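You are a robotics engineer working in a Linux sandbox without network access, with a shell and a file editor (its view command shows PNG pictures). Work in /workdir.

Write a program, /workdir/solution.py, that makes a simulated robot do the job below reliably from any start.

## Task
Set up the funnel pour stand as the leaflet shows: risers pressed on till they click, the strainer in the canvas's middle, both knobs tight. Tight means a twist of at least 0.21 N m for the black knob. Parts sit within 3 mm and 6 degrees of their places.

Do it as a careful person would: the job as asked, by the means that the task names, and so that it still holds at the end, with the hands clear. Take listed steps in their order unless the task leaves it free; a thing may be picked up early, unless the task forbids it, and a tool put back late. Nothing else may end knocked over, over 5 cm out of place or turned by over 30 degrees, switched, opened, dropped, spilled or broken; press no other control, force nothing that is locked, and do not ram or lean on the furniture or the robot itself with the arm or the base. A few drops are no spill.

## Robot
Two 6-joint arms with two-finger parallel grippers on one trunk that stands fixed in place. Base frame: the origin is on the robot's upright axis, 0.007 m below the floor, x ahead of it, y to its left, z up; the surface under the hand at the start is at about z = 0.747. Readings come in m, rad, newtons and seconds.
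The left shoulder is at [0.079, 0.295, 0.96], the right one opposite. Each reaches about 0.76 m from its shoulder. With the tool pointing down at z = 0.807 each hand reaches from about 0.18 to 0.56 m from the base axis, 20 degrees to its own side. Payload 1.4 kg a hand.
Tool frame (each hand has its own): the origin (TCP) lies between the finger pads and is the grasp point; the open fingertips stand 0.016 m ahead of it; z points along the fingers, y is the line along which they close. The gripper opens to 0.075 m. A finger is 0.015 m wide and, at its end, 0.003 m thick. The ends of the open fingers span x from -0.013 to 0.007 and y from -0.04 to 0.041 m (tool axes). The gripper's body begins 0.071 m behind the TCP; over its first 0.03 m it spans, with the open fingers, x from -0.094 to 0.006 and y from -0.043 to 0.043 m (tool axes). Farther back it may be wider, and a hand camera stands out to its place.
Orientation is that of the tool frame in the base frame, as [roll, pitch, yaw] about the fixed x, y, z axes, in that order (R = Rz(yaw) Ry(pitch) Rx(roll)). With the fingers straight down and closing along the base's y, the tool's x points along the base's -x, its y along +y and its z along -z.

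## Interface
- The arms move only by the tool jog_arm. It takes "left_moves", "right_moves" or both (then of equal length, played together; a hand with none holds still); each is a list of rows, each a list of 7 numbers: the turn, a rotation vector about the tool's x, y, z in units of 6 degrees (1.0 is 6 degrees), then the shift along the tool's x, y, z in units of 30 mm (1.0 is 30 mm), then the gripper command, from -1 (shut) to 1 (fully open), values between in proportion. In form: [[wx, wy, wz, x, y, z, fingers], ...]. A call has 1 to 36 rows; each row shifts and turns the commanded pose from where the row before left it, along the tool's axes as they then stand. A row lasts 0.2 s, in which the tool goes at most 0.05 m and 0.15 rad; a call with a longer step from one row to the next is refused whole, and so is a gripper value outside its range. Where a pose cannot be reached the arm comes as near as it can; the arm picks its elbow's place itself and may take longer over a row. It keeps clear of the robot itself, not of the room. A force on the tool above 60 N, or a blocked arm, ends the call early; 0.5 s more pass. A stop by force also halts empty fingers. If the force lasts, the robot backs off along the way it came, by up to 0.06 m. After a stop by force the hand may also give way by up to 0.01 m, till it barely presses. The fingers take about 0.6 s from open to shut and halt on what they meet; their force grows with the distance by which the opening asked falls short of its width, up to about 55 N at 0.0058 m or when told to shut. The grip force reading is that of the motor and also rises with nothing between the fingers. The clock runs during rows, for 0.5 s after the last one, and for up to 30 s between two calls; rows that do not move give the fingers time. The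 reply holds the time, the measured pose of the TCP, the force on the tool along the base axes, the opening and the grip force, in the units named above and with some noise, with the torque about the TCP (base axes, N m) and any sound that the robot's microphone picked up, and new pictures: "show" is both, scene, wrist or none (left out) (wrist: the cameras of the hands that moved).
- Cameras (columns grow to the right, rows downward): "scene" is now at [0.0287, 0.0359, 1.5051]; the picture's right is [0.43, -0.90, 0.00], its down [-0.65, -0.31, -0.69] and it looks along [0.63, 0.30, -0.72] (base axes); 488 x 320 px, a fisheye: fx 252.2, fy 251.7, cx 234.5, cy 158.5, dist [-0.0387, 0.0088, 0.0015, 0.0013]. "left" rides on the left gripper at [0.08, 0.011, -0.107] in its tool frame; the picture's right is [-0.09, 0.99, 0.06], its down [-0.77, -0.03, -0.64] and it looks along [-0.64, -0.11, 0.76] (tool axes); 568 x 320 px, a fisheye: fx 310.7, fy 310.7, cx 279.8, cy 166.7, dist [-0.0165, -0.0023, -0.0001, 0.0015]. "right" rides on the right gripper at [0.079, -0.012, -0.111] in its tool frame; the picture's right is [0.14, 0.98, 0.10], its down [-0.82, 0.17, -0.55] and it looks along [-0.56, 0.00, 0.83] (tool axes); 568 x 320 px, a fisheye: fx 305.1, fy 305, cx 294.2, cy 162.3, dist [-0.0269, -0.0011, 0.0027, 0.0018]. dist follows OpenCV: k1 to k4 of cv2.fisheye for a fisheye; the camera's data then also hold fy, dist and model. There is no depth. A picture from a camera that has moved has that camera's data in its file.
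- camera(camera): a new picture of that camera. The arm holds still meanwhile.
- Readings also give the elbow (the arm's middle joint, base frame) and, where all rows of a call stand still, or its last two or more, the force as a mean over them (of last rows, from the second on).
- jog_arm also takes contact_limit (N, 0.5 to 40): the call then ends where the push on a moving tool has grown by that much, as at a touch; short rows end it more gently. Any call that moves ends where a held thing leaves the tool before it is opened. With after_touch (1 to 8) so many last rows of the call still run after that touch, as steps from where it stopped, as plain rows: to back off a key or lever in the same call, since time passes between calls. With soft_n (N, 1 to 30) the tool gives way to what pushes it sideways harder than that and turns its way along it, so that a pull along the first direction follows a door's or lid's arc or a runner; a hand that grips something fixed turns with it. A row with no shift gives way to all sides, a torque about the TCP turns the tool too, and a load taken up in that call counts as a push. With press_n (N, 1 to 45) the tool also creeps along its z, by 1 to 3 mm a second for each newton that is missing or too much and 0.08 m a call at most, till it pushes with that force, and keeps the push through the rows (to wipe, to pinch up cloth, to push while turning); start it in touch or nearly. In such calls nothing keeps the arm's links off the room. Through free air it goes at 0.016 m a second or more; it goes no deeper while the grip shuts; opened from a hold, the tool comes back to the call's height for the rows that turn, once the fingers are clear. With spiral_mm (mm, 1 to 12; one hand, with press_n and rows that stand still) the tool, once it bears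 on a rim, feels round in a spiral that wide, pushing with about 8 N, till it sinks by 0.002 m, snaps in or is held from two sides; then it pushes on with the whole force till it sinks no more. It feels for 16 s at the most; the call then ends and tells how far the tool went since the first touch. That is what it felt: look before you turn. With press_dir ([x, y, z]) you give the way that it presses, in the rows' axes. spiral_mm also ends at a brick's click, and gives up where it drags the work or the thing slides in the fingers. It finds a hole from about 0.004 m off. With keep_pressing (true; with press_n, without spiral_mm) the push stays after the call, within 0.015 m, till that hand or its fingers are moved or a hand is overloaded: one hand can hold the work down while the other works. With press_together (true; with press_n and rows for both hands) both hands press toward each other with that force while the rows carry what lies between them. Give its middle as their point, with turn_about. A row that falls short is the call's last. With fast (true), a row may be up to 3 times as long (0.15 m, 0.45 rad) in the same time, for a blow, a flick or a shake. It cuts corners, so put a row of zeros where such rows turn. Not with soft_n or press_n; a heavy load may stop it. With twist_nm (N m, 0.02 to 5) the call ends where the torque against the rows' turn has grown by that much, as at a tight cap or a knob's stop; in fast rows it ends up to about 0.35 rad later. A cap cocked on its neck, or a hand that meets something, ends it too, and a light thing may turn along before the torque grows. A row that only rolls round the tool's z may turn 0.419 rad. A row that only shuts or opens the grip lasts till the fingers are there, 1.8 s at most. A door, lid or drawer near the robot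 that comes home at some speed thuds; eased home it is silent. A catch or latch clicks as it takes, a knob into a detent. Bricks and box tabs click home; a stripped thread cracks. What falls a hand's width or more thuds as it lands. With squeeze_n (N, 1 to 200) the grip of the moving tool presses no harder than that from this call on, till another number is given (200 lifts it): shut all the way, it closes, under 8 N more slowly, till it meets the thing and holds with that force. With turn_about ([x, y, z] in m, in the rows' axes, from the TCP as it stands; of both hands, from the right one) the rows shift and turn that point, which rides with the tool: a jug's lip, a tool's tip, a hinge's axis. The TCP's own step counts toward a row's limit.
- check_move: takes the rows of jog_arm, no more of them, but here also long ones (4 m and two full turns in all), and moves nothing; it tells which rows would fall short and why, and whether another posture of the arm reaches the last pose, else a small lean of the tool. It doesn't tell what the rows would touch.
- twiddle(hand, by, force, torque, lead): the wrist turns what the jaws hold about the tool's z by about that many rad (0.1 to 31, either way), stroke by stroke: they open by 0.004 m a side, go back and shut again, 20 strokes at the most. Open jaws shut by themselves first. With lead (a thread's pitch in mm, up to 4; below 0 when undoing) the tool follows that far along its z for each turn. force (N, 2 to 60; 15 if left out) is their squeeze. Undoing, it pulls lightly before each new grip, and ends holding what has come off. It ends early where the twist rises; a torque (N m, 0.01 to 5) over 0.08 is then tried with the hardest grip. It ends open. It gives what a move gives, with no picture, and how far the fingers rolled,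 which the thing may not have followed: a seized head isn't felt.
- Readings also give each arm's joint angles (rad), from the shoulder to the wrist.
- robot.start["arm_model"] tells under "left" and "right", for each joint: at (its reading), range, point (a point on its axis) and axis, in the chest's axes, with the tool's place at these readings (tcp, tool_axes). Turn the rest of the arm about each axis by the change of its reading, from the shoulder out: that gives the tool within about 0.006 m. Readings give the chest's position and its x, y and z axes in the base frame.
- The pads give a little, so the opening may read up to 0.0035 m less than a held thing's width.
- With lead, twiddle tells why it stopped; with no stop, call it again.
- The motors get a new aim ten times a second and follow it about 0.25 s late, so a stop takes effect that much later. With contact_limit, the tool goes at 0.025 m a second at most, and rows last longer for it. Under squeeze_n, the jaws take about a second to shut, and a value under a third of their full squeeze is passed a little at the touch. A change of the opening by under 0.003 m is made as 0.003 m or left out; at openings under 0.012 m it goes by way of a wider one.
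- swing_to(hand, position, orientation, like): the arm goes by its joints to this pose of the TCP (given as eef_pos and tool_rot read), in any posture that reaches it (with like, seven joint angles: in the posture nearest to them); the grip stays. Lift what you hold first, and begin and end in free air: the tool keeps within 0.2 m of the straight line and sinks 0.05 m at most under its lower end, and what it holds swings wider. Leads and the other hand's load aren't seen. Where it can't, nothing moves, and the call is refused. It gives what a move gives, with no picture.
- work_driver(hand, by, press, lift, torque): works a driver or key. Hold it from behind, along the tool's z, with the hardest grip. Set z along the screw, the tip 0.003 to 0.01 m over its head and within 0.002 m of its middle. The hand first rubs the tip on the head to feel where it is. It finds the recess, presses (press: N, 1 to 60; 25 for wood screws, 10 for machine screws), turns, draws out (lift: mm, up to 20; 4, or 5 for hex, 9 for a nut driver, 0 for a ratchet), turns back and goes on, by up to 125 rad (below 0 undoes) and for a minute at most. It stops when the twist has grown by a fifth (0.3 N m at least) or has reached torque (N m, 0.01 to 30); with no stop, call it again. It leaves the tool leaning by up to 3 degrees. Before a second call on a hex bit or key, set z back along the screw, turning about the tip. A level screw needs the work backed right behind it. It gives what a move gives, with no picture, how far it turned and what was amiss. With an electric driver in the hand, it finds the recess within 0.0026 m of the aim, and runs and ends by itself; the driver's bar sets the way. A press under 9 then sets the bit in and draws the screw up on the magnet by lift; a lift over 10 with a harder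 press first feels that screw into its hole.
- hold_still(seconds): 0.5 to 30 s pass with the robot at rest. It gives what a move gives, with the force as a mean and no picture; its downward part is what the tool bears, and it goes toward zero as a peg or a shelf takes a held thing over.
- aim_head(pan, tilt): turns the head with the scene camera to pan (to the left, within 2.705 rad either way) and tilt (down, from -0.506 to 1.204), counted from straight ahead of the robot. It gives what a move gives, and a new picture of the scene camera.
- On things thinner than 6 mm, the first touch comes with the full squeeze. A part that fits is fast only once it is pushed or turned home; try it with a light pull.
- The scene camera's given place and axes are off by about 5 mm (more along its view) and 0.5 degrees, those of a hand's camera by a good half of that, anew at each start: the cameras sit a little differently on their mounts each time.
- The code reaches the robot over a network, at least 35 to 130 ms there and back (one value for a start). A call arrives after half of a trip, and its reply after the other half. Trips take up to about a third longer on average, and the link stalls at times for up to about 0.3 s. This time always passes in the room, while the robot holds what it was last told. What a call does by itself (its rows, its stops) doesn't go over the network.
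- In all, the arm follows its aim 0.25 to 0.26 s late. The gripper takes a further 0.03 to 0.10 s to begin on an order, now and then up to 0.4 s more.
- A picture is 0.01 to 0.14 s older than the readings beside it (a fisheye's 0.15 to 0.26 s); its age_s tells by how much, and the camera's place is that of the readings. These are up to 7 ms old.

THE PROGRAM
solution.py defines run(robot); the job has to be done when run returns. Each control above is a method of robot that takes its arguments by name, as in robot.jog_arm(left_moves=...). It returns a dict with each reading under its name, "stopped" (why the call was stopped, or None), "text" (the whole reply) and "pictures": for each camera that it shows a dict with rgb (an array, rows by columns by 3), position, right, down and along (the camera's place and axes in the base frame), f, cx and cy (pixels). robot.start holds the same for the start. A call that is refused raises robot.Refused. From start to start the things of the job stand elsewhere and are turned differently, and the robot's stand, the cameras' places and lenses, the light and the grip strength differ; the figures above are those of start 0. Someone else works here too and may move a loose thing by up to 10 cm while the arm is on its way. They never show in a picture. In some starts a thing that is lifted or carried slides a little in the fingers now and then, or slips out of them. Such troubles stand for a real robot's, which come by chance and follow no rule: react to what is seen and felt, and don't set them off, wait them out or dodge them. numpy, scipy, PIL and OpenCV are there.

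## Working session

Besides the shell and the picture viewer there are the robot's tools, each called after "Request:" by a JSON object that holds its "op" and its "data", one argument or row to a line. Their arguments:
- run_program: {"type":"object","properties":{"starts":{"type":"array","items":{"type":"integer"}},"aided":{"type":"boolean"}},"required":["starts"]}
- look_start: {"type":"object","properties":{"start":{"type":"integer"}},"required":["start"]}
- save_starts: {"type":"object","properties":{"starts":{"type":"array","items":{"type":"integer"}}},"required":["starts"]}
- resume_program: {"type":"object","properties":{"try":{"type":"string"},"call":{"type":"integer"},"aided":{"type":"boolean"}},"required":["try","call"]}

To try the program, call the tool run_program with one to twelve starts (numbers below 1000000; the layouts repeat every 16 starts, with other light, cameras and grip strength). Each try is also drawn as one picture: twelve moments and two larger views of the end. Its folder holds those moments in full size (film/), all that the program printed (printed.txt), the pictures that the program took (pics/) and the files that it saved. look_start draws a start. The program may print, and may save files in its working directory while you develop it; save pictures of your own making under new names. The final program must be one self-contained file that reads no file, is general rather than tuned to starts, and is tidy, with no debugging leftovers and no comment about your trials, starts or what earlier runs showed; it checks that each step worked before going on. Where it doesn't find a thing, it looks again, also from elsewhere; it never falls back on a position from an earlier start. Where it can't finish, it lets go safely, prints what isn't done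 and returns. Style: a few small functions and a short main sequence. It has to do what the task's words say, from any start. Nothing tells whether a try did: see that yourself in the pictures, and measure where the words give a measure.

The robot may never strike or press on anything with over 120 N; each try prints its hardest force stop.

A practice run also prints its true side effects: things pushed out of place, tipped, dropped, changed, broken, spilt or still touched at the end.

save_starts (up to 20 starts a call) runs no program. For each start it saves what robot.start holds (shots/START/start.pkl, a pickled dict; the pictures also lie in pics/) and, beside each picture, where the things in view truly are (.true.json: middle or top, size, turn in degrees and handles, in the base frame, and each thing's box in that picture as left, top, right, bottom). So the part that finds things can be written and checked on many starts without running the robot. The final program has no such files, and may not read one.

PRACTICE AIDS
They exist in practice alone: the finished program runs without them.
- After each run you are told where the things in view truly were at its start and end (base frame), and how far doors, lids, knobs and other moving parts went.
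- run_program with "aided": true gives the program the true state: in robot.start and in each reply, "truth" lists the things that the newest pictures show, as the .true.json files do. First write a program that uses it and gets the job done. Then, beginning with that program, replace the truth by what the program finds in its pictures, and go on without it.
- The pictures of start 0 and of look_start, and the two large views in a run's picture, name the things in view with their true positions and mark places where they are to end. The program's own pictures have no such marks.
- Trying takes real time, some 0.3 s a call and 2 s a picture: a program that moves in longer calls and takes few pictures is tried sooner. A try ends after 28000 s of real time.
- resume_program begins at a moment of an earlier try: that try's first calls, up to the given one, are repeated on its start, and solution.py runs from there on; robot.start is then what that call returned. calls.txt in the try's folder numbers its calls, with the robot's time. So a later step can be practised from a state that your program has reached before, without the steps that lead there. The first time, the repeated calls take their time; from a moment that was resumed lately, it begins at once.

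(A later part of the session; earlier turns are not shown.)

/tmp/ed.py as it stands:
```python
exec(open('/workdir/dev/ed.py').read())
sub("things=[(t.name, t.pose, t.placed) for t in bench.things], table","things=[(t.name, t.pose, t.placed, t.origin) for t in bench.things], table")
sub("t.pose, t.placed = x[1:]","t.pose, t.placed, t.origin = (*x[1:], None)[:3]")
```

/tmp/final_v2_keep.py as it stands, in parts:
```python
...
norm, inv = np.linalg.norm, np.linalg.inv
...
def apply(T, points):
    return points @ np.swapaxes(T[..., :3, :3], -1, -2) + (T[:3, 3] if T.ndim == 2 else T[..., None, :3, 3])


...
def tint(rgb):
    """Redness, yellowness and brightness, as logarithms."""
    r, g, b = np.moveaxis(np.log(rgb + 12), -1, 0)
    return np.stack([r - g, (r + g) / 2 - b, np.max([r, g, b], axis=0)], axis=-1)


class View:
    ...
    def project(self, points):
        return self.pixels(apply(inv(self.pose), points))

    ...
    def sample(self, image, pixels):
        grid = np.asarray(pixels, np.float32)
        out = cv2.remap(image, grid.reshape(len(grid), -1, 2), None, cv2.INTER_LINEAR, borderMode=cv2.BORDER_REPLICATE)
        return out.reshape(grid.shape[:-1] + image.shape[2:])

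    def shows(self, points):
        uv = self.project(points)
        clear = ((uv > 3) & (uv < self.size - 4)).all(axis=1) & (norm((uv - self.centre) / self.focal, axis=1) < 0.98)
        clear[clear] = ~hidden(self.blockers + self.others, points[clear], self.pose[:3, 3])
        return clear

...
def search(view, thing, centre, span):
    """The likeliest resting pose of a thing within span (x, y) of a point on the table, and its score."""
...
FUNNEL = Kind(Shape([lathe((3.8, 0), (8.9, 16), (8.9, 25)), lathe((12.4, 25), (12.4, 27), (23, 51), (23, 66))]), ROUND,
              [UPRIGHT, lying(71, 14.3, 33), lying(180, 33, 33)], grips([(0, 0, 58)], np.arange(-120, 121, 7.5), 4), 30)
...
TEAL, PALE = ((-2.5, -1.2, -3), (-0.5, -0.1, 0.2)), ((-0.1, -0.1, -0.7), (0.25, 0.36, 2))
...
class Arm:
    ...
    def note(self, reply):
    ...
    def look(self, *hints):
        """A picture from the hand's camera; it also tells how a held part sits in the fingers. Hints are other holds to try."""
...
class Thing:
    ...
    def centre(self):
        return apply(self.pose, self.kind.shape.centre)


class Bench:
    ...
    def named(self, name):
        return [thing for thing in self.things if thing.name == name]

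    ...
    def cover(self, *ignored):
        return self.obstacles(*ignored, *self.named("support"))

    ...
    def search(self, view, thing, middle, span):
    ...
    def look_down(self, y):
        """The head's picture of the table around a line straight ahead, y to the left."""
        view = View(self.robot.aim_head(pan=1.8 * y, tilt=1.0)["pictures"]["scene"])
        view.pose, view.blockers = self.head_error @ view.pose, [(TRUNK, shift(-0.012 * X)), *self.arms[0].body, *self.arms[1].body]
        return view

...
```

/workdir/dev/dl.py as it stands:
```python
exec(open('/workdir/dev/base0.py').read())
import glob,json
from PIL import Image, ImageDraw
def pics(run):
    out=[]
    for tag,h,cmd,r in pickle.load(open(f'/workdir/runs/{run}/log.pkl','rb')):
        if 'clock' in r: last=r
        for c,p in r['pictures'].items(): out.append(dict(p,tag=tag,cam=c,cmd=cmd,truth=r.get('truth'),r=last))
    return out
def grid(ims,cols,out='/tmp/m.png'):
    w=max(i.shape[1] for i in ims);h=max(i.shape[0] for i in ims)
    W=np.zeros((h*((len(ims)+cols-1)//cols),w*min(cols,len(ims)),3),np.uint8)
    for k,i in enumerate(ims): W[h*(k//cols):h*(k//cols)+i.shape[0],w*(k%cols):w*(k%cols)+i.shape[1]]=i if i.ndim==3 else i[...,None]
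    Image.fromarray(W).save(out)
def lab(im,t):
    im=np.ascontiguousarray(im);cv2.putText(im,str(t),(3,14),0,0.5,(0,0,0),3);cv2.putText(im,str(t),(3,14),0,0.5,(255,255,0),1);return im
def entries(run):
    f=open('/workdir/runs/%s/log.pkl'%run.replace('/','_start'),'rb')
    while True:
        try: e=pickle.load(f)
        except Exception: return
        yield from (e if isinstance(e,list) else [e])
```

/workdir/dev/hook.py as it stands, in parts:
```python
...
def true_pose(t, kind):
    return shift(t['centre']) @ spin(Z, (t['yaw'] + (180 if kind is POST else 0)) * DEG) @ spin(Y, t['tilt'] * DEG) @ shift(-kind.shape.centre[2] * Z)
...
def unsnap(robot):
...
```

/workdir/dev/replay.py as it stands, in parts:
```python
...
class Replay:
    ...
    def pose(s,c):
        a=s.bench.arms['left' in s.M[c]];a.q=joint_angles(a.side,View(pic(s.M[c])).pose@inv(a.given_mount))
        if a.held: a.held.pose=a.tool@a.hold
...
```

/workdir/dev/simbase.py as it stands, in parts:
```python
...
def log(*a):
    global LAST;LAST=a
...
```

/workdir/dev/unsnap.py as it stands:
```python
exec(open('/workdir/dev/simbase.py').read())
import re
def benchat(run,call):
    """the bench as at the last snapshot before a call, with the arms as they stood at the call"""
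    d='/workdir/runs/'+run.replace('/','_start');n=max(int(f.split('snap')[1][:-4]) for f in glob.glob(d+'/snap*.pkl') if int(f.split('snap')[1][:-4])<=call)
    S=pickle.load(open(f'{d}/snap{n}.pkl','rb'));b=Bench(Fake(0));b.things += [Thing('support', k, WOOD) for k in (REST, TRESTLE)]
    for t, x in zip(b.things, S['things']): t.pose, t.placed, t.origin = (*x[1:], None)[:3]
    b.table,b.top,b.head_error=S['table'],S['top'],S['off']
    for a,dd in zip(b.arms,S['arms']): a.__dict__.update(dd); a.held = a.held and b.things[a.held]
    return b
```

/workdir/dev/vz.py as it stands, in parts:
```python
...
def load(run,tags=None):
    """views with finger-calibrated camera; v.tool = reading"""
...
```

```bash
cd /workdir && cat dev/tr.py; cat dev/simbase.py; ls runs/075_start153 | head -30; ls runs/073_start140; cat dev/ed.py; cat dev/build.sh; cat dev/strip_subs.py
```

```text
"""tr.py run name [min mm] [from] [to]: when a thing truly moved"""
exec(open('/workdir/dev/vz.py').read())
import sys
last=None;seen=0;A=sys.argv+[None]*3
for e in entries(A[1].replace('/','_start')):
    if not int(A[4] or 0)<=e['i']<=int(A[5] or 1e9): continue
    if 'thud' in e['r'].get('text',''): print('  thud #%d'%e['i'])
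    ts=[t for t in e['r'].get('truth') or [] if A[2] in t['name']]
    if ts:
        now=np.array([[*t['centre'],t['tilt']/1000] for t in ts])
        for c,t in zip(now,ts):
            if last is None or norm(last-c,axis=1).min()>float(A[3] or 4)/1000: print('#%s..%d'%(seen if last is not None else '',e['i']),t['centre'],'tilt',t['tilt'],'yaw',t['yaw']);last=c[None] if last is None else np.vstack([last,c])
        seen=e['i']
exec(open('/workdir/dev/data.py').read())
class Fake:
    def __init__(s,k): s.start=pickle.load(open(f'/workdir/shots/{k}/start.pkl','rb'))
SC=scenes()
def mkbench(s):
    b=Bench(Fake(s));T={(t['name'],tuple(t['centre'])):t for p,tt in SC[s] for t in tt}
    for t in T.values():
        c=[th for th in b.things if th.name in t['name'] and th.pose is None]
        if c:c[0].pose=true_pose(t,c[0].kind)
    b.table=b.pan.pose[2,3];b.pan.placed=True;D=dict(pickle.load(open(f'/workdir/dev/det{s}.pkl','rb')))
    for th in b.things:
        if th.pose is None: th.pose=shift(gap(D['drip pan'],b.pan.pose)[:3])@D[th.name];th.pose[2,3]=b.table
    for name, kind in ("canvas", REST), ("bridge", TRESTLE):
        part, = b.named(name);b.things.append(Thing("support", kind, None));b.things[-1].pose = part.pose @ inv(part.kind.rests[0])
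    H=ConvexHull([t.centre[:2] for t in b.things]).equations;g=np.mgrid[.2:.7:.02,-.6:.6:.02,1:2].reshape(3,-1).T
    g=g[(g@H.T).max(1)<0]*[1,1,b.table];b.top=g[BRIDGE.shape.distance(apply(inv(part.pose),g))>.045,:2]
    return b
def seats(b):
    far = lambda seats: sorted(seats, key=lambda s: -(b.pan.pose @ s)[0, 3])
    return [('riser', s) for s in far([shift(x * .042, y * .042, .0085) for x in (1, -1) for y in (1, -1)])]+[(n,shift(x*MM,0,z*MM)) for n,x,z in [('canvas',0,38.5),('strainer',0,55.5),('post',125,8.5),('post',-125,8.5),('bridge',0,134.5),('knob',125,144.5),('knob',-125,144.5),('purple funnel',-56,119),('white funnel',0,119),('teal funnel',56,119)]]
def log(*a):
    global LAST;LAST=a
ROOM={}
calls.txt
film
film.png
log.pkl
log.txt
pics
printed.txt
snap1045.pkl
snap1060.pkl
snap1101.pkl
snap1124.pkl
snap1202.pkl
snap1260.pkl
snap1473.pkl
snap150.pkl
snap1814.pkl
snap1856.pkl
snap258.pkl
snap299.pkl
snap422.pkl
snap449.pkl
snap542.pkl
snap575.pkl
snap714.pkl
snap758.pkl
snap773.pkl
snap799.pkl
snap819.pkl
snap850.pkl
snap915.pkl
calls.txt
film
film.png
pics
printed.txt
solution.py
import glob
def sub(old,new,count=1):
    hits=[f for f in glob.glob('/workdir/src/*.py')+['/workdir/dev/hook.py'] if old in open(f).read()]
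    assert len(hits)==1 and open(hits[0]).read().count(old)==count,(old,hits)
    s=open(hits[0]).read();open(hits[0],'w').write(s.replace(old,new))
def redef(head,new):
    """replaces the def/class starting with `head`"""
    hits=[f for f in glob.glob('/workdir/src/*.py')+['/workdir/dev/hook.py'] if '\n'+head in open(f).read()];assert len(hits)==1,(head,hits)
    L=open(hits[0]).read().split('\n');i=[k for k,l in enumerate(L) if l.startswith(head)];assert len(i)==1,(head,i);i=i[0]
    ind=len(head)-len(head.lstrip());j=i+1
    while j<len(L) and (not L[j].strip() or len(L[j])-len(L[j].lstrip())>ind): j+=1
    while not L[j-1].strip(): j-=1
    L[i:j]=new.strip('\n').split('\n') if new else [];open(hits[0],'w').write('\n'.join(L))
#!/bin/bash
# build.sh eN [023/14:368 ...]
cd /workdir; cat src/[a-y]_*.py dev/hook.py dev/$1.py > solution.py; shift
python3 - "$@" >> solution.py <<'PY'
import sys,re
S=[]
for a in sys.argv[1:]:
    run,call=a.split(':');run='runs/'+run.replace('/','_start')
    clock=float(re.search(r'([\d.]+) #%s SNAP'%call,open(run+'/log.txt').read()).group(1))
    S.append((clock,int(call),open(f'{run}/snap{call}.pkl','rb').read()))
print('SNAPS =',S)
PY
python3 dev/check.py
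sub("            used = (1, 1, 1)\n", "")
sub("    height = arm.touch(tool, 0.01)\n", "    arm.touch(tool, 0.01)\n")
sub("""        try:
            if bench.setbacks and not thing.perched:""", """        with suppress(Trouble, bench.robot.Refused):
            if bench.setbacks and not thing.perched:""")
sub("        except (Trouble, bench.robot.Refused) as trouble:\n", "")
sub("""unsnap(robot) if robot.start["clock"] > 5 else Bench(robot)""", "Bench(robot)")
sub("""        if not bench.pan.placed:
            take_stock(bench)""", "        take_stock(bench)")
sub("""                if not any(t.placed and norm(apply(bench.pan.pose, place) - t.pose[:3, 3]) < 0.01 for t in bench.named(name)):
                    install(""", "                install(")
sub("thing = bench.holder and bench.holder.held", "thing = None")
sub('''    def on_level(self, pixels, z):
        rays = self.rays(pixels)
        return self.pose[:3, 3] + rays * (z - self.pose[2, 3]) / np.minimum(rays[..., 2:], -1e-3)

''', '')
sub("score, pose, view = max(found, key=lambda entry: entry[0])", "_, pose, view = max(found, key=lambda entry: entry[0])")
sub("        k = (self.joints(leant[:-1])[:, 2] < STRETCHED).sum()\n", "")
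```

```bash
cd /workdir && cat dev/vz.py | head -30; cat dev/data.py | head -50; cat > dev/decoy.py <<'EOF'
exec(open('/workdir/dev/replay.py').read())
import sys
def ents(d,n=7):
    f=open(d+'/log.pkl','rb');out=[]
    while len(out)<n: out.append(pickle.load(f))
    return out
for run in sys.argv[1:]:
    d='/workdir/runs/'+run
    E=ents(d);print(run,[(e['i'],len(e['r'].get('truth') or [])) for e in E], E[0].keys(), E[4]['r'].keys())
    break
EOF
python3 dev/decoy.py 075_start153
```

```text
exec(open('/workdir/dev/dl.py').read())
fk0,ik0=fk,ik
import os
for f in sorted(glob.glob('/workdir/src/[a-y]_*.py')): exec(compile(open(f).read(),f,'exec'))
def draw(view,items,scale=2,crop=None,gamma=0.8,flip=True):
    im=cv2.resize(((view.rgb/255)**gamma*255).astype(np.uint8),None,fx=scale,fy=scale,interpolation=cv2.INTER_CUBIC)
    cols=[(255,0,0),(0,255,0),(0,80,255),(255,0,255),(0,255,255)]
    for k,(sh,T) in enumerate(items):
        _,uv,n,l=view.outline(sh,T)
        for u,nn,ll in zip(uv,n,l):
            t=np.array([nn[1],-nn[0]])*ll*0.2
            a,b=[tuple(int(round(x*16)) for x in (u+s*t+0.5)*scale-0.5) for s in(-1,1)]
            cv2.line(im,a,b,cols[k%5],1,cv2.LINE_AA,4)
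    if crop is not None:
        c=(view.project(np.asarray(crop[0]))+.5)*scale;r=int(crop[1]*scale)
        im=cv2.getRectSubPix(im,(2*r,2*r),(float(int(c[0]))+.5,float(int(c[1]))+.5))
    return np.ascontiguousarray(im[::-1,::-1]) if flip and view.size[0]==568 else im
def tpose(t): return shift(t['centre'])@turn(Z*t['yaw']*DEG)
def rrect(a,b,r,z):
    return np.array([[sx*(a-r)+r*np.cos(t),sy*(b-r)+r*np.sin(t),z] for k,(sx,sy) in enumerate([(1,1),(-1,1),(-1,-1),(1,-1)]) for t in k*np.pi/2+np.linspace(0,np.pi/2,5)])
from scipy.spatial import cKDTree
def bundle(make,par,D,fixed=(),widths=(4,4,3,3,2,2,1.5,1.5,1.2,1.2,1,1),slack=[.02]*3+[.1]*3,sig=3.0):
    """D: list of [views, pose, prior]"""
    keys=[k for k in par if k not in fixed];par=dict(par)
    for w in widths:
        S=make(**par);dP=[]
        for k in keys:
            S2=make(**dict(par,**{k:par[k]+0.002}));d=(S2.points[cKDTree(S2.points).query(S.points)[1]]-S.points)/0.002
            d[norm(d,axis=1)>0.004]=0;dP.append(d)
        tree=cKDTree(S.points);H=np.eye(len(keys))/sig**2;g=np.zeros(len(keys));sc=[]
__name__='x'
exec(open('/workdir/dev/reach.py').read())
import time,sys
np.set_printoptions(precision=2,suppress=True,linewidth=220)
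KINDS = {'drip pan': PAN, 'primed canvas': CANVAS, 'pink strainer': STRAINER, 'square post': POST, 'oak bridge': BRIDGE, 'purple funnel': FUNNEL, 'white funnel': FUNNEL, 'teal funnel': FUNNEL, 'yellow riser': RISER, 'black knob': KNOB, 'funnel stand': STAND}
def scenes():
    C=pickle.load(open('/workdir/dev/scenes.pkl','rb')) if os.path.exists('/workdir/dev/scenes.pkl') else {}
    n=len(C)
    for f in sorted(glob.glob('/workdir/runs/*/log.pkl')):
        run=f.split('/')[-2]
        if 13<=int(run[:3])<50 and run not in C:
            C[run]=[(e['r']['pictures']['scene'],e['r'].get('truth')) for e in pickle.load(open(f,'rb'))[:8] if e['n']=='aim_head' and e['i']<9]
    if len(C)>n: pickle.dump(C,open('/workdir/dev/scenes.pkl','wb'))
    return {int(k.split('start')[1]):v for k,v in C.items() if v}
075_start153 [(1, 16), (2, 16), (3, 16), (4, 16), (5, 16), (6, 16), (7, 16)] dict_keys(['n', 'k', 'r', 'i']) dict_keys(['stopped', 'text', 'clock', 'left_eef_pos', 'left_tool_rot', 'left_wrist_force', 'left_moment', 'left_gripper_width', 'left_gripper_force', 'left_joint angles', 'left_elbow', 'right_eef_pos', 'right_tool_rot', 'right_wrist_force', 'right_moment', 'right_gripper_width', 'right_gripper_force', 'right_joint angles', 'right_elbow', 'chest position', 'chest axes', 'head pan, tilt', 'truth', 'pictures'])
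```

```bash
cd /workdir && for d in runs/06[67]_start* runs/07[025]_start*; do echo -n "$(basename $d): "; sed '/SNAP calibrated/q' $d/log.txt | grep -E "(survey|locate) white funnel" | sed 's/.*funnel \([0-9.]*\) .*/\1/' | tr '\n' ' '; echo; done | paste - - - ; grep -n "def entries" -A8 dev/*.py | head -14; grep -n "def true_pose" -A10 dev/*.py | head -14
```

```text
066_start64: 0.470 0.523 	066_start65: 0.467 	066_start66: 0.376 0.538 0.521 
066_start67: 0.465 0.490 	066_start68: 0.366 0.491 	066_start69: 0.428 0.503 
066_start70: 0.456 0.488 	066_start71: 0.376 0.522 0.523 	066_start72: 0.398 0.584 
066_start74: 0.299 0.617 	066_start75: 0.365 0.543 	066_start77: 0.361 0.331 0.504 
067_start100: 0.321 0.181 0.215 0.538 	067_start101: 0.471 0.505 	067_start102: 0.326 0.199 0.203 0.544 
067_start103: 0.384 0.558 	067_start104: 0.399 0.500 	067_start105: 0.302 0.315 0.413 0.442 
067_start106: 0.431 0.645 	067_start107: 0.380 0.485 	067_start108: 0.362 0.464 
067_start109: 0.387 0.566 	067_start110: 0.383 0.544 	067_start111: 0.369 0.661 
070_start112: 0.436 0.574 	070_start114: 0.313 0.477 0.451 	070_start121: 0.277 0.496 0.488 
070_start122: 0.266 0.233 0.256 0.588 	072_start124: 0.390 0.403 0.381 	072_start125: 0.332 0.258 0.250 0.326 
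072_start126: 0.416 0.412 0.522 	072_start127: 0.387 0.629 	072_start128: 0.518 0.568 
072_start129: 0.369 	072_start130: 0.333 0.576 0.560 	072_start131: 0.498 0.423 0.495 
072_start132: 0.478 0.654 	072_start133: 0.466 0.245 0.516 0.463 	072_start134: 0.498 0.547 
072_start135: 0.297 0.514 	075_start138: 0.401 0.660 	075_start148: 0.458 0.473 
075_start149: 0.368 0.468 	075_start150: 0.467 0.556 	075_start151: 0.436 0.600 
075_start152: 0.418 0.499 	075_start153: 0.327 0.225 0.221 0.140 0.153 	075_start154: 0.360 
075_start156: 0.370 0.577 	075_start157: 0.366 	075_start158: 0.324 0.530 
075_start162: 0.313 0.633 		
dev/dl.py:17:def entries(run):
dev/dl.py-18-    f=open('/workdir/runs/%s/log.pkl'%run.replace('/','_start'),'rb')
dev/dl.py-19-    while True:
dev/dl.py-20-        try: e=pickle.load(f)
dev/dl.py-21-        except Exception: return
dev/dl.py-22-        yield from (e if isinstance(e,list) else [e])
dev/hook.py:37:def true_pose(t, kind):
dev/hook.py-38-    return shift(t['centre']) @ spin(Z, (t['yaw'] + (180 if kind is POST else 0)) * DEG) @ spin(Y, t['tilt'] * DEG) @ shift(-kind.shape.centre[2] * Z)
dev/hook.py-39-KINDS = {'drip pan': PAN, 'primed canvas': CANVAS, 'pink strainer': STRAINER, 'square post': POST, 'oak bridge': BRIDGE, 'purple funnel': FUNNEL, 'white funnel': FUNNEL, 'teal funnel': FUNNEL, 'yellow riser': RISER, 'black knob': KNOB, 'funnel stand': STAND}
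dev/hook.py-40-def wrap(main):
dev/hook.py-41-    def run(robot):
dev/hook.py-42-        try: main(Spy(robot))
dev/hook.py-43-        except Exception: print(traceback.format_exc().split('\n')[-2][:100]); log(' / '.join(l.strip()[20:] for l in traceback.format_exc().split('\n') if 'File' in l), traceback.format_exc().split('\n')[-2])
dev/hook.py-44-        finally:
dev/hook.py-45-            import resource
dev/hook.py-46-            log('cpu', int(time.process_time()), 'MB', resource.getrusage(0).ru_maxrss // 1000); pickle.dump(LOG.pop(), open('log.pkl', 'ab'))
dev/hook.py-47-    return run
--
dev/vz.py:68:def true_pose(t, kind):
dev/vz.py-69-    return shift(t['centre']) @ spin(Z, (t['yaw'] + (180 if kind is POST else 0)) * DEG) @ spin(Y, t['tilt'] * DEG) @ shift(-kind.shape.centre[2] * Z)
```

```bash
cd /workdir && cat dev/dl.py | head -17; cat > dev/decoy.py <<'EOF'
exec(open('/workdir/dev/unsnap.py').read())
import json,itertools
def pic(f):
    j=json.load(open(f[:-3]+'json'));j['rgb']=cv2.imread(f)[...,::-1];return j
def setup(run):
    d='/workdir/runs/'+run
    calls=[int(l.split()[0]) for l in open(d+'/calls.txt') if l.split()[-1] in('camera','aim_head')]
    M=dict(zip(calls,sorted(glob.glob(d+'/pics/*.png'),key=lambda f:int(f.split('/')[-1].split('_')[0]))[3:]))
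    n=min(int(f.split('snap')[1][:-4]) for f in glob.glob(d+'/snap*.pkl'))
    b=benchat(run,n);E=list(itertools.islice(entries(run),n))
    return b,E,M,n
def pose_arms(b,e):
    for a in b.arms: a.note(e['r']);a.q=a.motors
if sys.argv[1]=='head':
  for run in sys.argv[2:]:
    b,E,M,n=setup(run)
    views=[]
    for e in [e for e in E if e['n']=='aim_head'][-2:]:
        pose_arms(b,e);b.robot.aim_head=lambda **k:dict(pictures=dict(scene=pic(M[e['i']])));views.append(b.look_down(0))
    T=[t for e in E for t in e['r'].get('truth') or []]
    out=[]
    for th in b.named('white funnel'):
        true=np.array([t['centre'] for t in T if th.name in t['name']])
        ok=th.pose is not None and norm((true-th.centre)[:,:2],axis=1).min()<.03
        keep=th.pose;th.pose=None
        for col in PALE,((-0.1,-0.1,-1.1),(0.25,0.36,2)):
            th.colour=col
            spots = [np.array([x, b.pan.centre[1] + y, b.table]) for x in (0.34, 0.62) for y in (-0.42, -0.22, 0, 0.28)]
            F=sorted([b.search(views[int(s[1]<0)],th,s,(.155,.13)) for s in spots],key=lambda f:-f[0])
            out.append(' '.join('%.2f%s'%(s,'*' if p is not None and norm((true-apply(p,th.kind.shape.centre))[:,:2],axis=1).min()<.05 else ' ') for s,p in F[:6]))
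        th.pose=keep
    print(run,ok,' | '.join(out),flush=True)
EOF
R=$(cd runs; ls -d 06[67]_start* 07[025]_start*); A=$(echo "$R" | awk 'NR%2'); B=$(echo "$R" | awk 'NR%2==0'); (timeout 560 python3 dev/decoy.py head $A > /tmp/a.txt 2>&1 & timeout 560 python3 dev/decoy.py head $B > /tmp/b.txt 2>&1; wait); sort /tmp/a.txt /tmp/b.txt
```

```text
exec(open('/workdir/dev/base0.py').read())
import glob,json
from PIL import Image, ImageDraw
def pics(run):
    out=[]
    for tag,h,cmd,r in pickle.load(open(f'/workdir/runs/{run}/log.pkl','rb')):
        if 'clock' in r: last=r
        for c,p in r['pictures'].items(): out.append(dict(p,tag=tag,cam=c,cmd=cmd,truth=r.get('truth'),r=last))
    return out
def grid(ims,cols,out='/tmp/m.png'):
    w=max(i.shape[1] for i in ims);h=max(i.shape[0] for i in ims)
    W=np.zeros((h*((len(ims)+cols-1)//cols),w*min(cols,len(ims)),3),np.uint8)
    for k,i in enumerate(ims): W[h*(k//cols):h*(k//cols)+i.shape[0],w*(k%cols):w*(k%cols)+i.shape[1]]=i if i.ndim==3 else i[...,None]
    Image.fromarray(W).save(out)
def lab(im,t):
    im=np.ascontiguousarray(im);cv2.putText(im,str(t),(3,14),0,0.5,(0,0,0),3);cv2.putText(im,str(t),(3,14),0,0.5,(255,255,0),1);return im
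def entries(run):
066_start64 True 0.45* 0.33  0.33  0.32  0.25  0.24  | 0.45* 0.37  0.37  0.34  0.25  0.24 
066_start65 True 0.44* 0.44* 0.33  0.32  0.29  0.29  | 0.44* 0.44* 0.35  0.33  0.29  0.29 
066_start66 True 0.36* 0.32  0.29  0.25  0.24  0.23  | 0.36* 0.33  0.25  0.24  0.24  0.24 
066_start67 True 0.46* 0.46* 0.29  0.28  0.26  0.25  | 0.46* 0.46* 0.32  0.29  0.28  0.25 
066_start68 True 0.37* 0.34* 0.32* 0.30  0.28* 0.23  | 0.38  0.37* 0.34* 0.32* 0.28* 0.24 
066_start69 True 0.45* 0.34  0.32  0.29  0.28* 0.27  | 0.45* 0.35  0.31  0.29  0.28* 0.27 
066_start70 True 0.50* 0.33  0.29  0.26  0.23  0.22  | 0.50* 0.40  0.34  0.29  0.26  0.22 
066_start71 True 0.37* 0.33  0.29  0.22  0.22  0.20  | 0.37* 0.33  0.29  0.23  0.22  0.20 
066_start72 True 0.38* 0.38* 0.35  0.35  0.31  0.25  | 0.38* 0.38* 0.35  0.35  0.31  0.25 
066_start74 True 0.35* 0.34  0.33  0.32* 0.27  0.25  | 0.36  0.35* 0.35  0.32* 0.27  0.26 
066_start75 True 0.39* 0.33  0.32  0.32  0.31  0.27  | 0.39* 0.35  0.34  0.32  0.32  0.28 
066_start77 True 0.32* 0.30  0.30  0.30  0.27  0.23  | 0.32* 0.31  0.31  0.30  0.27  0.24 
067_start100 True 0.33* 0.33  0.32* 0.31* 0.26* 0.24  | 0.34  0.33* 0.32* 0.31* 0.26* 0.24 
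067_start101 True 0.45* 0.32  0.29  0.29  0.26* 0.25  | 0.45* 0.32  0.29  0.29  0.26* 0.25 
067_start102 True 0.40* 0.35  0.34  0.29  0.28  0.21  | 0.40* 0.36  0.35  0.35  0.28  0.22 
067_start103 True 0.38* 0.33  0.28  0.22  0.21  0.20  | 0.38* 0.34  0.34  0.22  0.21  0.21 
067_start104 True 0.38* 0.38* 0.33  0.32  0.32  0.24  | 0.38* 0.38* 0.34  0.34  0.24  0.24 
067_start105 True 0.34  0.34  0.31  0.25  0.22  0.21  | 0.35  0.35  0.35  0.25  0.22  0.22 
067_start106 True 0.43* 0.42* 0.35  0.31  0.29  0.24  | 0.43* 0.42* 0.37  0.35  0.29  0.24 
067_start107 True 0.41* 0.36  0.32  0.32  0.31  0.26  | 0.41* 0.36  0.33  0.32  0.32  0.26 
067_start108 True 0.37* 0.32  0.32  0.30  0.23  0.21  | 0.37* 0.33  0.33  0.30  0.23  0.21 
067_start109 True 0.37* 0.32  0.31  0.30  0.29  0.24  | 0.37* 0.34  0.32  0.31  0.30  0.27 
067_start110 True 0.40* 0.31  0.30  0.29  0.28  0.24  | 0.40* 0.34  0.32  0.31  0.28  0.28 
067_start111 True 0.34* 0.33  0.30  0.27  0.22  0.22  | 0.35  0.34* 0.30  0.27  0.23  0.22 
070_start112 True 0.46* 0.34  0.34  0.33  0.32  0.25  | 0.46* 0.37  0.37  0.34  0.34  0.25 
070_start114 True 0.32  0.31* 0.30* 0.25  0.25  0.25  | 0.33  0.31* 0.30* 0.26  0.25  0.24 
070_start121 True 0.33  0.31  0.31  0.29  0.22  0.21  | 0.34  0.33  0.32  0.32  0.23  0.22 
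070_start122 True 0.33  0.30  0.27* 0.23  0.22  0.21  | 0.35  0.30  0.27* 0.23  0.22  0.21 
072_start124 True 0.40* 0.33  0.24  0.23  0.22  0.22  | 0.40* 0.33  0.24  0.24  0.22  0.22 
072_start125 True 0.32  0.31* 0.31  0.30  0.24  0.24  | 0.32  0.31* 0.31  0.30  0.24  0.24 
072_start126 True 0.42* 0.30  0.29  0.28  0.25  0.24  | 0.42* 0.33  0.30  0.28  0.25  0.24 
072_start127 True 0.39* 0.39* 0.30  0.28  0.26  0.26  | 0.39* 0.39* 0.30  0.28  0.26  0.26 
072_start128 True 0.51* 0.34  0.34  0.34  0.32  0.26  | 0.51* 0.38  0.34  0.34  0.32  0.26 
072_start129 True 0.38* 0.38* 0.33  0.31  0.29  0.25  | 0.38* 0.38* 0.35  0.31  0.29  0.25 
072_start130 True 0.36* 0.32  0.32  0.23  0.22  0.21  | 0.36* 0.33  0.33  0.23  0.23  0.22 
072_start131 True 0.50* 0.30* 0.30  0.28  0.28  0.28  | 0.50* 0.31  0.30* 0.30  0.28  0.28 
072_start132 True 0.51* 0.51* 0.49* 0.35* 0.35  0.25  | 0.51* 0.51* 0.49* 0.36  0.35* 0.26 
072_start133 True 0.50* 0.33* 0.32  0.30  0.30  0.23  | 0.50* 0.33* 0.33  0.30  0.30  0.25 
072_start134 True 0.51* 0.31  0.31  0.29  0.27  0.24  | 0.51* 0.36  0.31  0.29  0.27  0.24 
072_start135 True 0.34* 0.34  0.22  0.21  0.20  0.20  | 0.34  0.34* 0.22  0.21  0.20  0.20 
075_start138 True 0.40* 0.40* 0.37  0.33  0.31  0.29  | 0.40* 0.40* 0.37  0.33  0.31  0.29 
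075_start148 True 0.46* 0.45* 0.35  0.35  0.34  0.27* | 0.46* 0.45* 0.37  0.35  0.35  0.27 
```

```bash
cd /workdir && cat >> dev/decoy.py <<'EOF'
if sys.argv[1]=='hand':
  for run in sys.argv[2:]:
    b,E,M,n=setup(run)
    T=[t for e in E for t in e['r'].get('truth') or [] if 'white funnel' in t['name']]
    th,=b.named('white funnel');true=true_pose(T[-1],FUNNEL);out=[]
    for e in E:
        if e['n']!='camera': continue
        pose_arms(b,e);a=b.arms['left' in M[e['i']]];b.robot.camera=lambda camera:dict(pictures={camera:pic(M[e['i']])})
        v=a.look();v.others=b.cover(th);P=apply(true,FUNNEL.shape.points[::5])
        if v.shows(P).mean()<.85 or norm(v.pose[:3,3]-true[:3,3])>.45: continue
        r=[]
        for col in PALE,((-0.1,-0.1,-1.1),(0.25,0.36,2)):
            th.colour=col;s,p=b.search(v,th,true[:3,3],(.025,.025));r.append(s)
        around = true[:3,3] + np.mgrid[-1:1:15j, -1:1:15j, 0:1].reshape(3, -1).T * .12;around=around[v.shows(around)]
        tb=np.median(tint(v.sample(v.rgb,v.project(around))),axis=0)
        ins=np.median(tint(v.sample(v.rgb,v.project(apply(p,0.55 * FUNNEL.shape.points + 0.45 * FUNNEL.shape.points.mean(axis=0))))),axis=0)-tb[2]*Z
        out.append('%.2f>%.2f (%.2f %.2f %.1f)'%(*r,*ins))
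    print(run[4:],' | '.join(out[-4:]),flush=True)
EOF
R=$(cd runs; ls -d 06[67]_start* 07[025]_start* | tac); A=$(echo "$R" | awk 'NR%2'); B=$(echo "$R" | awk 'NR%2==0'); (timeout 560 python3 dev/decoy.py hand $A > /tmp/a.txt 2>&1 & timeout 560 python3 dev/decoy.py hand $B > /tmp/b.txt 2>&1; wait); sort -V /tmp/a.txt /tmp/b.txt
```

```text
KeyError: 'right_gripper_width'
KeyError: 'right_gripper_width'
Traceback (most recent call last):
Traceback (most recent call last):
  File "/workdir/dev/decoy.py", line 13, in pose_arms
  File "/workdir/dev/decoy.py", line 13, in pose_arms
  File "/workdir/dev/decoy.py", line 40, in <module>
  File "/workdir/dev/decoy.py", line 40, in <module>
  File "/workdir/src/d_arm.py", line 42, in note
  File "/workdir/src/d_arm.py", line 42, in note
    for a in b.arms: a.note(e['r']);a.q=a.motors
```

```bash
cd /workdir && python3 - <<'EOF'
s=open('dev/decoy.py').read()
s=s.replace("        if e['n']!='camera': continue\n        pose_arms(b,e);a=","        if e['n']!='camera': pose_arms(b,e);continue\n        a=")
open('dev/decoy.py','w').write(s)
EOF
R=$(cd runs; ls -d 06[67]_start* 07[025]_start* | tac); A=$(echo "$R" | awk 'NR%2'); B=$(echo "$R" | awk 'NR%2==0'); (timeout 560 python3 dev/decoy.py hand $A > /tmp/a.txt 2>&1 & timeout 560 python3 dev/decoy.py hand $B > /tmp/b.txt 2>&1; wait); sort -V /tmp/a.txt /tmp/b.txt | cut -c1-130
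```

```text
start64 0.49>0.49 (0.09 0.15 -0.4) | 0.55>0.55 (0.11 0.16 -0.3) | 0.54>0.54 (0.11 0.17 -0.5) | 0.41>0.41 (0.22 0.32 -0.3)
start65 0.56>0.56 (0.13 0.12 -0.1) | 0.46>0.46 (0.27 0.42 -0.1) | 0.60>0.60 (0.15 0.13 0.2)
start66 0.37>0.37 (0.14 0.44 -0.2) | 0.44>0.44 (0.12 0.39 -0.0) | 0.54>0.55 (0.06 0.27 -0.2) | 0.51>0.51 (0.10 0.35 0.0)
start67 0.44>0.44 (0.01 0.13 0.2) | 0.41>0.41 (0.04 0.16 0.0) | 0.49>0.49 (0.07 0.21 -0.1) | 0.50>0.50 (0.01 0.12 0.1)
start68 0.63>0.63 (0.06 0.14 -0.4) | 0.37>0.37 (0.19 0.35 -0.0) | 0.49>0.54 (0.09 0.17 -0.7) | 0.34>0.34 (0.12 0.22 0.0)
start69 0.21>0.21 (0.16 0.31 -0.1) | 0.51>0.51 (0.02 0.07 -0.1) | 0.62>0.62 (-0.01 0.06 -0.3) | 0.60>0.60 (-0.02 0.06 -0.3)
start70 0.28>0.29 (0.23 0.47 -0.2) | 0.54>0.54 (0.07 0.19 -0.5)
start71 0.47>0.47 (0.20 0.43 -0.0) | 0.54>0.55 (0.14 0.30 -0.5) | 0.52>0.52 (0.18 0.40 0.0)
start72 0.44>0.49 (0.21 0.22 -0.3) | 0.52>0.61 (0.18 0.18 -0.6) | 0.35>0.35 (0.27 0.30 -0.1)
start74 0.25>0.25 (0.21 0.38 -0.1) | 0.35>0.35 (0.21 0.40 0.0) | 0.62>0.62 (0.07 0.19 -0.4) | 0.54>0.54 (0.06 0.18 -0.5)
start75 0.54>0.54 (0.08 0.24 0.2)
start77 0.38>0.38 (0.20 0.34 -0.1) | 0.35>0.35 (0.18 0.30 -0.1) | 0.51>0.51 (0.06 0.25 0.1) | 0.38>0.38 (0.17 0.50 -0.2)
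start100 0.57>0.57 (0.06 0.10 -0.4) | 0.63>0.64 (0.06 0.09 -0.4) | 0.46>0.46 (0.12 0.17 0.0) | 0.61>0.61 (0.07 0.10 -0.3)
start101 0.56>0.56 (0.13 0.05 -0.0) | 0.53>0.53 (0.13 0.06 -0.1) | 0.51>0.52 (0.03 0.03 -0.3) | 0.40>0.40 (0.19 0.16 0.0)
start102 0.27>0.33 (0.11 0.34 -0.2) | 0.40>0.45 (0.00 0.11 -0.8) | 0.50>0.50 (-0.02 0.06 -0.4)
start103 0.52>0.52 (0.13 0.20 0.0) | 0.56>0.56 (0.10 0.13 0.1)
start104 0.52>0.57 (0.07 0.27 -0.6) | 0.30>0.30 (0.17 0.49 -0.2) | 0.49>0.49 (0.05 0.24 -0.3) | 0.39>0.39 (0.15 0.41 -0.2)
start105 0.50>0.55 (0.09 0.12 -0.5) | 0.44>0.49 (0.12 0.16 -0.8) | 0.45>0.53 (0.09 0.12 -0.5)
start106 0.54>0.54 (0.05 0.13 -0.3) | 0.64>0.64 (0.03 0.10 -0.4) | 0.59>0.59 (0.03 0.10 -0.4)
start107 0.58>0.63 (0.13 0.18 -0.7) | 0.51>0.51 (0.15 0.18 -0.0)
start108 0.47>0.47 (0.10 0.14 -0.3) | 0.42>0.43 (0.10 0.16 -0.5)
start109 0.34>0.34 (0.21 0.42 -0.0) | 0.40>0.40 (0.19 0.36 0.0) | 0.37>0.37 (0.17 0.35 0.1) | 0.55>0.55 (0.16 0.14 -0.4)
start110 0.55>0.55 (0.17 0.27 -0.3) | 0.55>0.55 (0.06 0.21 -0.6)
start111 0.34>0.34 (0.36 0.50 -0.3) | 0.24>0.24 (0.39 0.59 -0.3) | 0.66>0.66 (0.18 0.23 -0.3)
start112 0.52>0.52 (0.13 0.14 -0.1) | 0.54>0.54 (0.12 0.13 -0.1)
start114 0.40>0.40 (0.26 0.39 -0.2) | 0.53>0.53 (0.14 0.25 -0.1) | 0.48>0.50 (0.17 0.30 -0.3) | 0.44>0.44 (0.23 0.38 -0.1)
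start121 0.49>0.50 (0.08 0.17 -0.5)
start122 0.30>0.30 (0.14 0.34 -0.0) | 0.23>0.23 (0.14 0.33 -0.1) | 0.56>0.56 (0.09 0.15 -0.3) | 0.60>0.60 (0.09 0.17 -0.4)
start124 0.56>0.56 (0.09 0.16 0.0) | 0.39>0.39 (0.10 0.17 -0.0) | 0.34>0.35 (0.12 0.21 -0.2)
start125 0.39>0.39 (0.20 0.35 0.1) | 0.47>0.47 (0.20 0.31 0.0) | 0.46>0.46 (0.10 0.15 -0.4) | 0.35>0.35 (0.14 0.22 -0.2)
start126 0.52>0.52 (0.23 0.25 -0.2) | 0.55>0.55 (0.24 0.25 -0.3) | 0.52>0.54 (0.05 0.12 -0.6)
start127 0.37>0.37 (0.32 0.34 -0.2) | 0.28>0.28 (0.37 0.42 -0.2) | 0.31>0.31 (0.35 0.40 -0.2) | 0.47>0.47 (0.17 0.15 -0.3)
start128 0.59>0.59 (0.11 0.08 -0.3) | 0.53>0.53 (0.21 0.26 -0.3) | 0.56>0.56 (0.11 0.08 -0.4) | 0.54>0.54 (0.19 0.22 -0.3)
start129 0.38>0.38 (0.29 0.48 -0.1) | 0.34>0.34 (0.25 0.61 -0.0) | 0.26>0.26 (0.10 0.28 -0.2) | 0.29>0.29 (0.23 0.55 0.0)
start130 0.58>0.58 (0.04 0.12 0.1) | 0.58>0.58 (0.03 0.11 -0.2) | 0.55>0.55 (0.06 0.21 0.1)
start131 0.47>0.47 (0.04 0.15 0.3) | 0.41>0.41 (0.14 0.25 0.2) | 0.49>0.49 (0.14 0.24 0.3) | 0.43>0.43 (0.12 0.21 0.2)
start132 0.40>0.40 (0.15 0.32 0.1) | 0.56>0.56 (0.05 0.15 -0.3) | 0.64>0.64 (0.06 0.16 -0.3) | 0.65>0.65 (0.06 0.14 -0.3)
start133 0.51>0.51 (0.04 0.13 0.5) | 0.46>0.46 (0.00 0.11 0.4) | 0.47>0.47 (0.08 0.16 0.3) | 0.49>0.49 (0.00 0.11 0.4)
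start134 0.51>0.51 (0.09 0.21 -0.1) | 0.61>0.61 (0.06 0.16 -0.1) | 0.54>0.54 (0.05 0.14 -0.3)
start135 0.43>0.43 (0.28 0.38 0.2) | 0.52>0.53 (0.24 0.32 0.2)
start138 0.39>0.39 (0.19 0.33 -0.1) | 0.70>0.70 (0.06 0.16 -0.4) | 0.66>0.66 (0.06 0.15 -0.3) | 0.67>0.67 (0.06 0.15 -0.3)
start148 0.50>0.50 (0.25 0.33 0.0) | 0.68>0.68 (0.10 0.10 -0.2) | 0.53>0.56 (0.13 0.15 -0.6) | 0.49>0.49 (0.14 0.15 0.1)
start149 0.48>0.48 (0.12 0.17 -0.4) | 0.53>0.53 (0.12 0.17 -0.4) | 0.43>0.43 (0.14 0.20 -0.6) | 0.39>0.39 (0.19 0.30 -0.3)
start150 0.31>0.31 (0.22 0.32 -0.4) | 0.34>0.34 (0.22 0.29 -0.3) | 0.53>0.53 (0.08 0.05 -0.5)
start151 0.57>0.57 (0.24 0.38 0.0) | 0.60>0.60 (0.19 0.31 0.0) | 0.54>0.54 (0.23 0.36 -0.0) | 0.58>0.58 (0.21 0.33 -0.1)
start152 0.45>0.47 (0.16 0.20 -0.6) | 0.49>0.51 (0.14 0.18 -0.4) | 0.49>0.49 (0.14 0.16 -0.5)
start153 0.34>0.34 (0.25 0.42 -0.4) | 0.40>0.40 (0.13 0.25 -0.3)
start154 
start156 0.56>0.58 (0.18 0.20 -0.6)
start157 0.27>0.27 (0.11 0.24 -0.2) | 0.42>0.42 (0.08 0.19 0.0) | 0.38>0.38 (0.07 0.16 0.0)
start158 0.33>0.33 (0.20 0.18 -0.3) | 0.53>0.53 (0.18 0.17 -0.3) | 0.53>0.53 (0.12 0.13 -0.4)
start162 0.57>0.57 (0.12 0.16 -0.3) | 0.48>0.48 (0.22 0.34 -0.3) | 0.56>0.56 (0.11 0.15 -0.5)
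```

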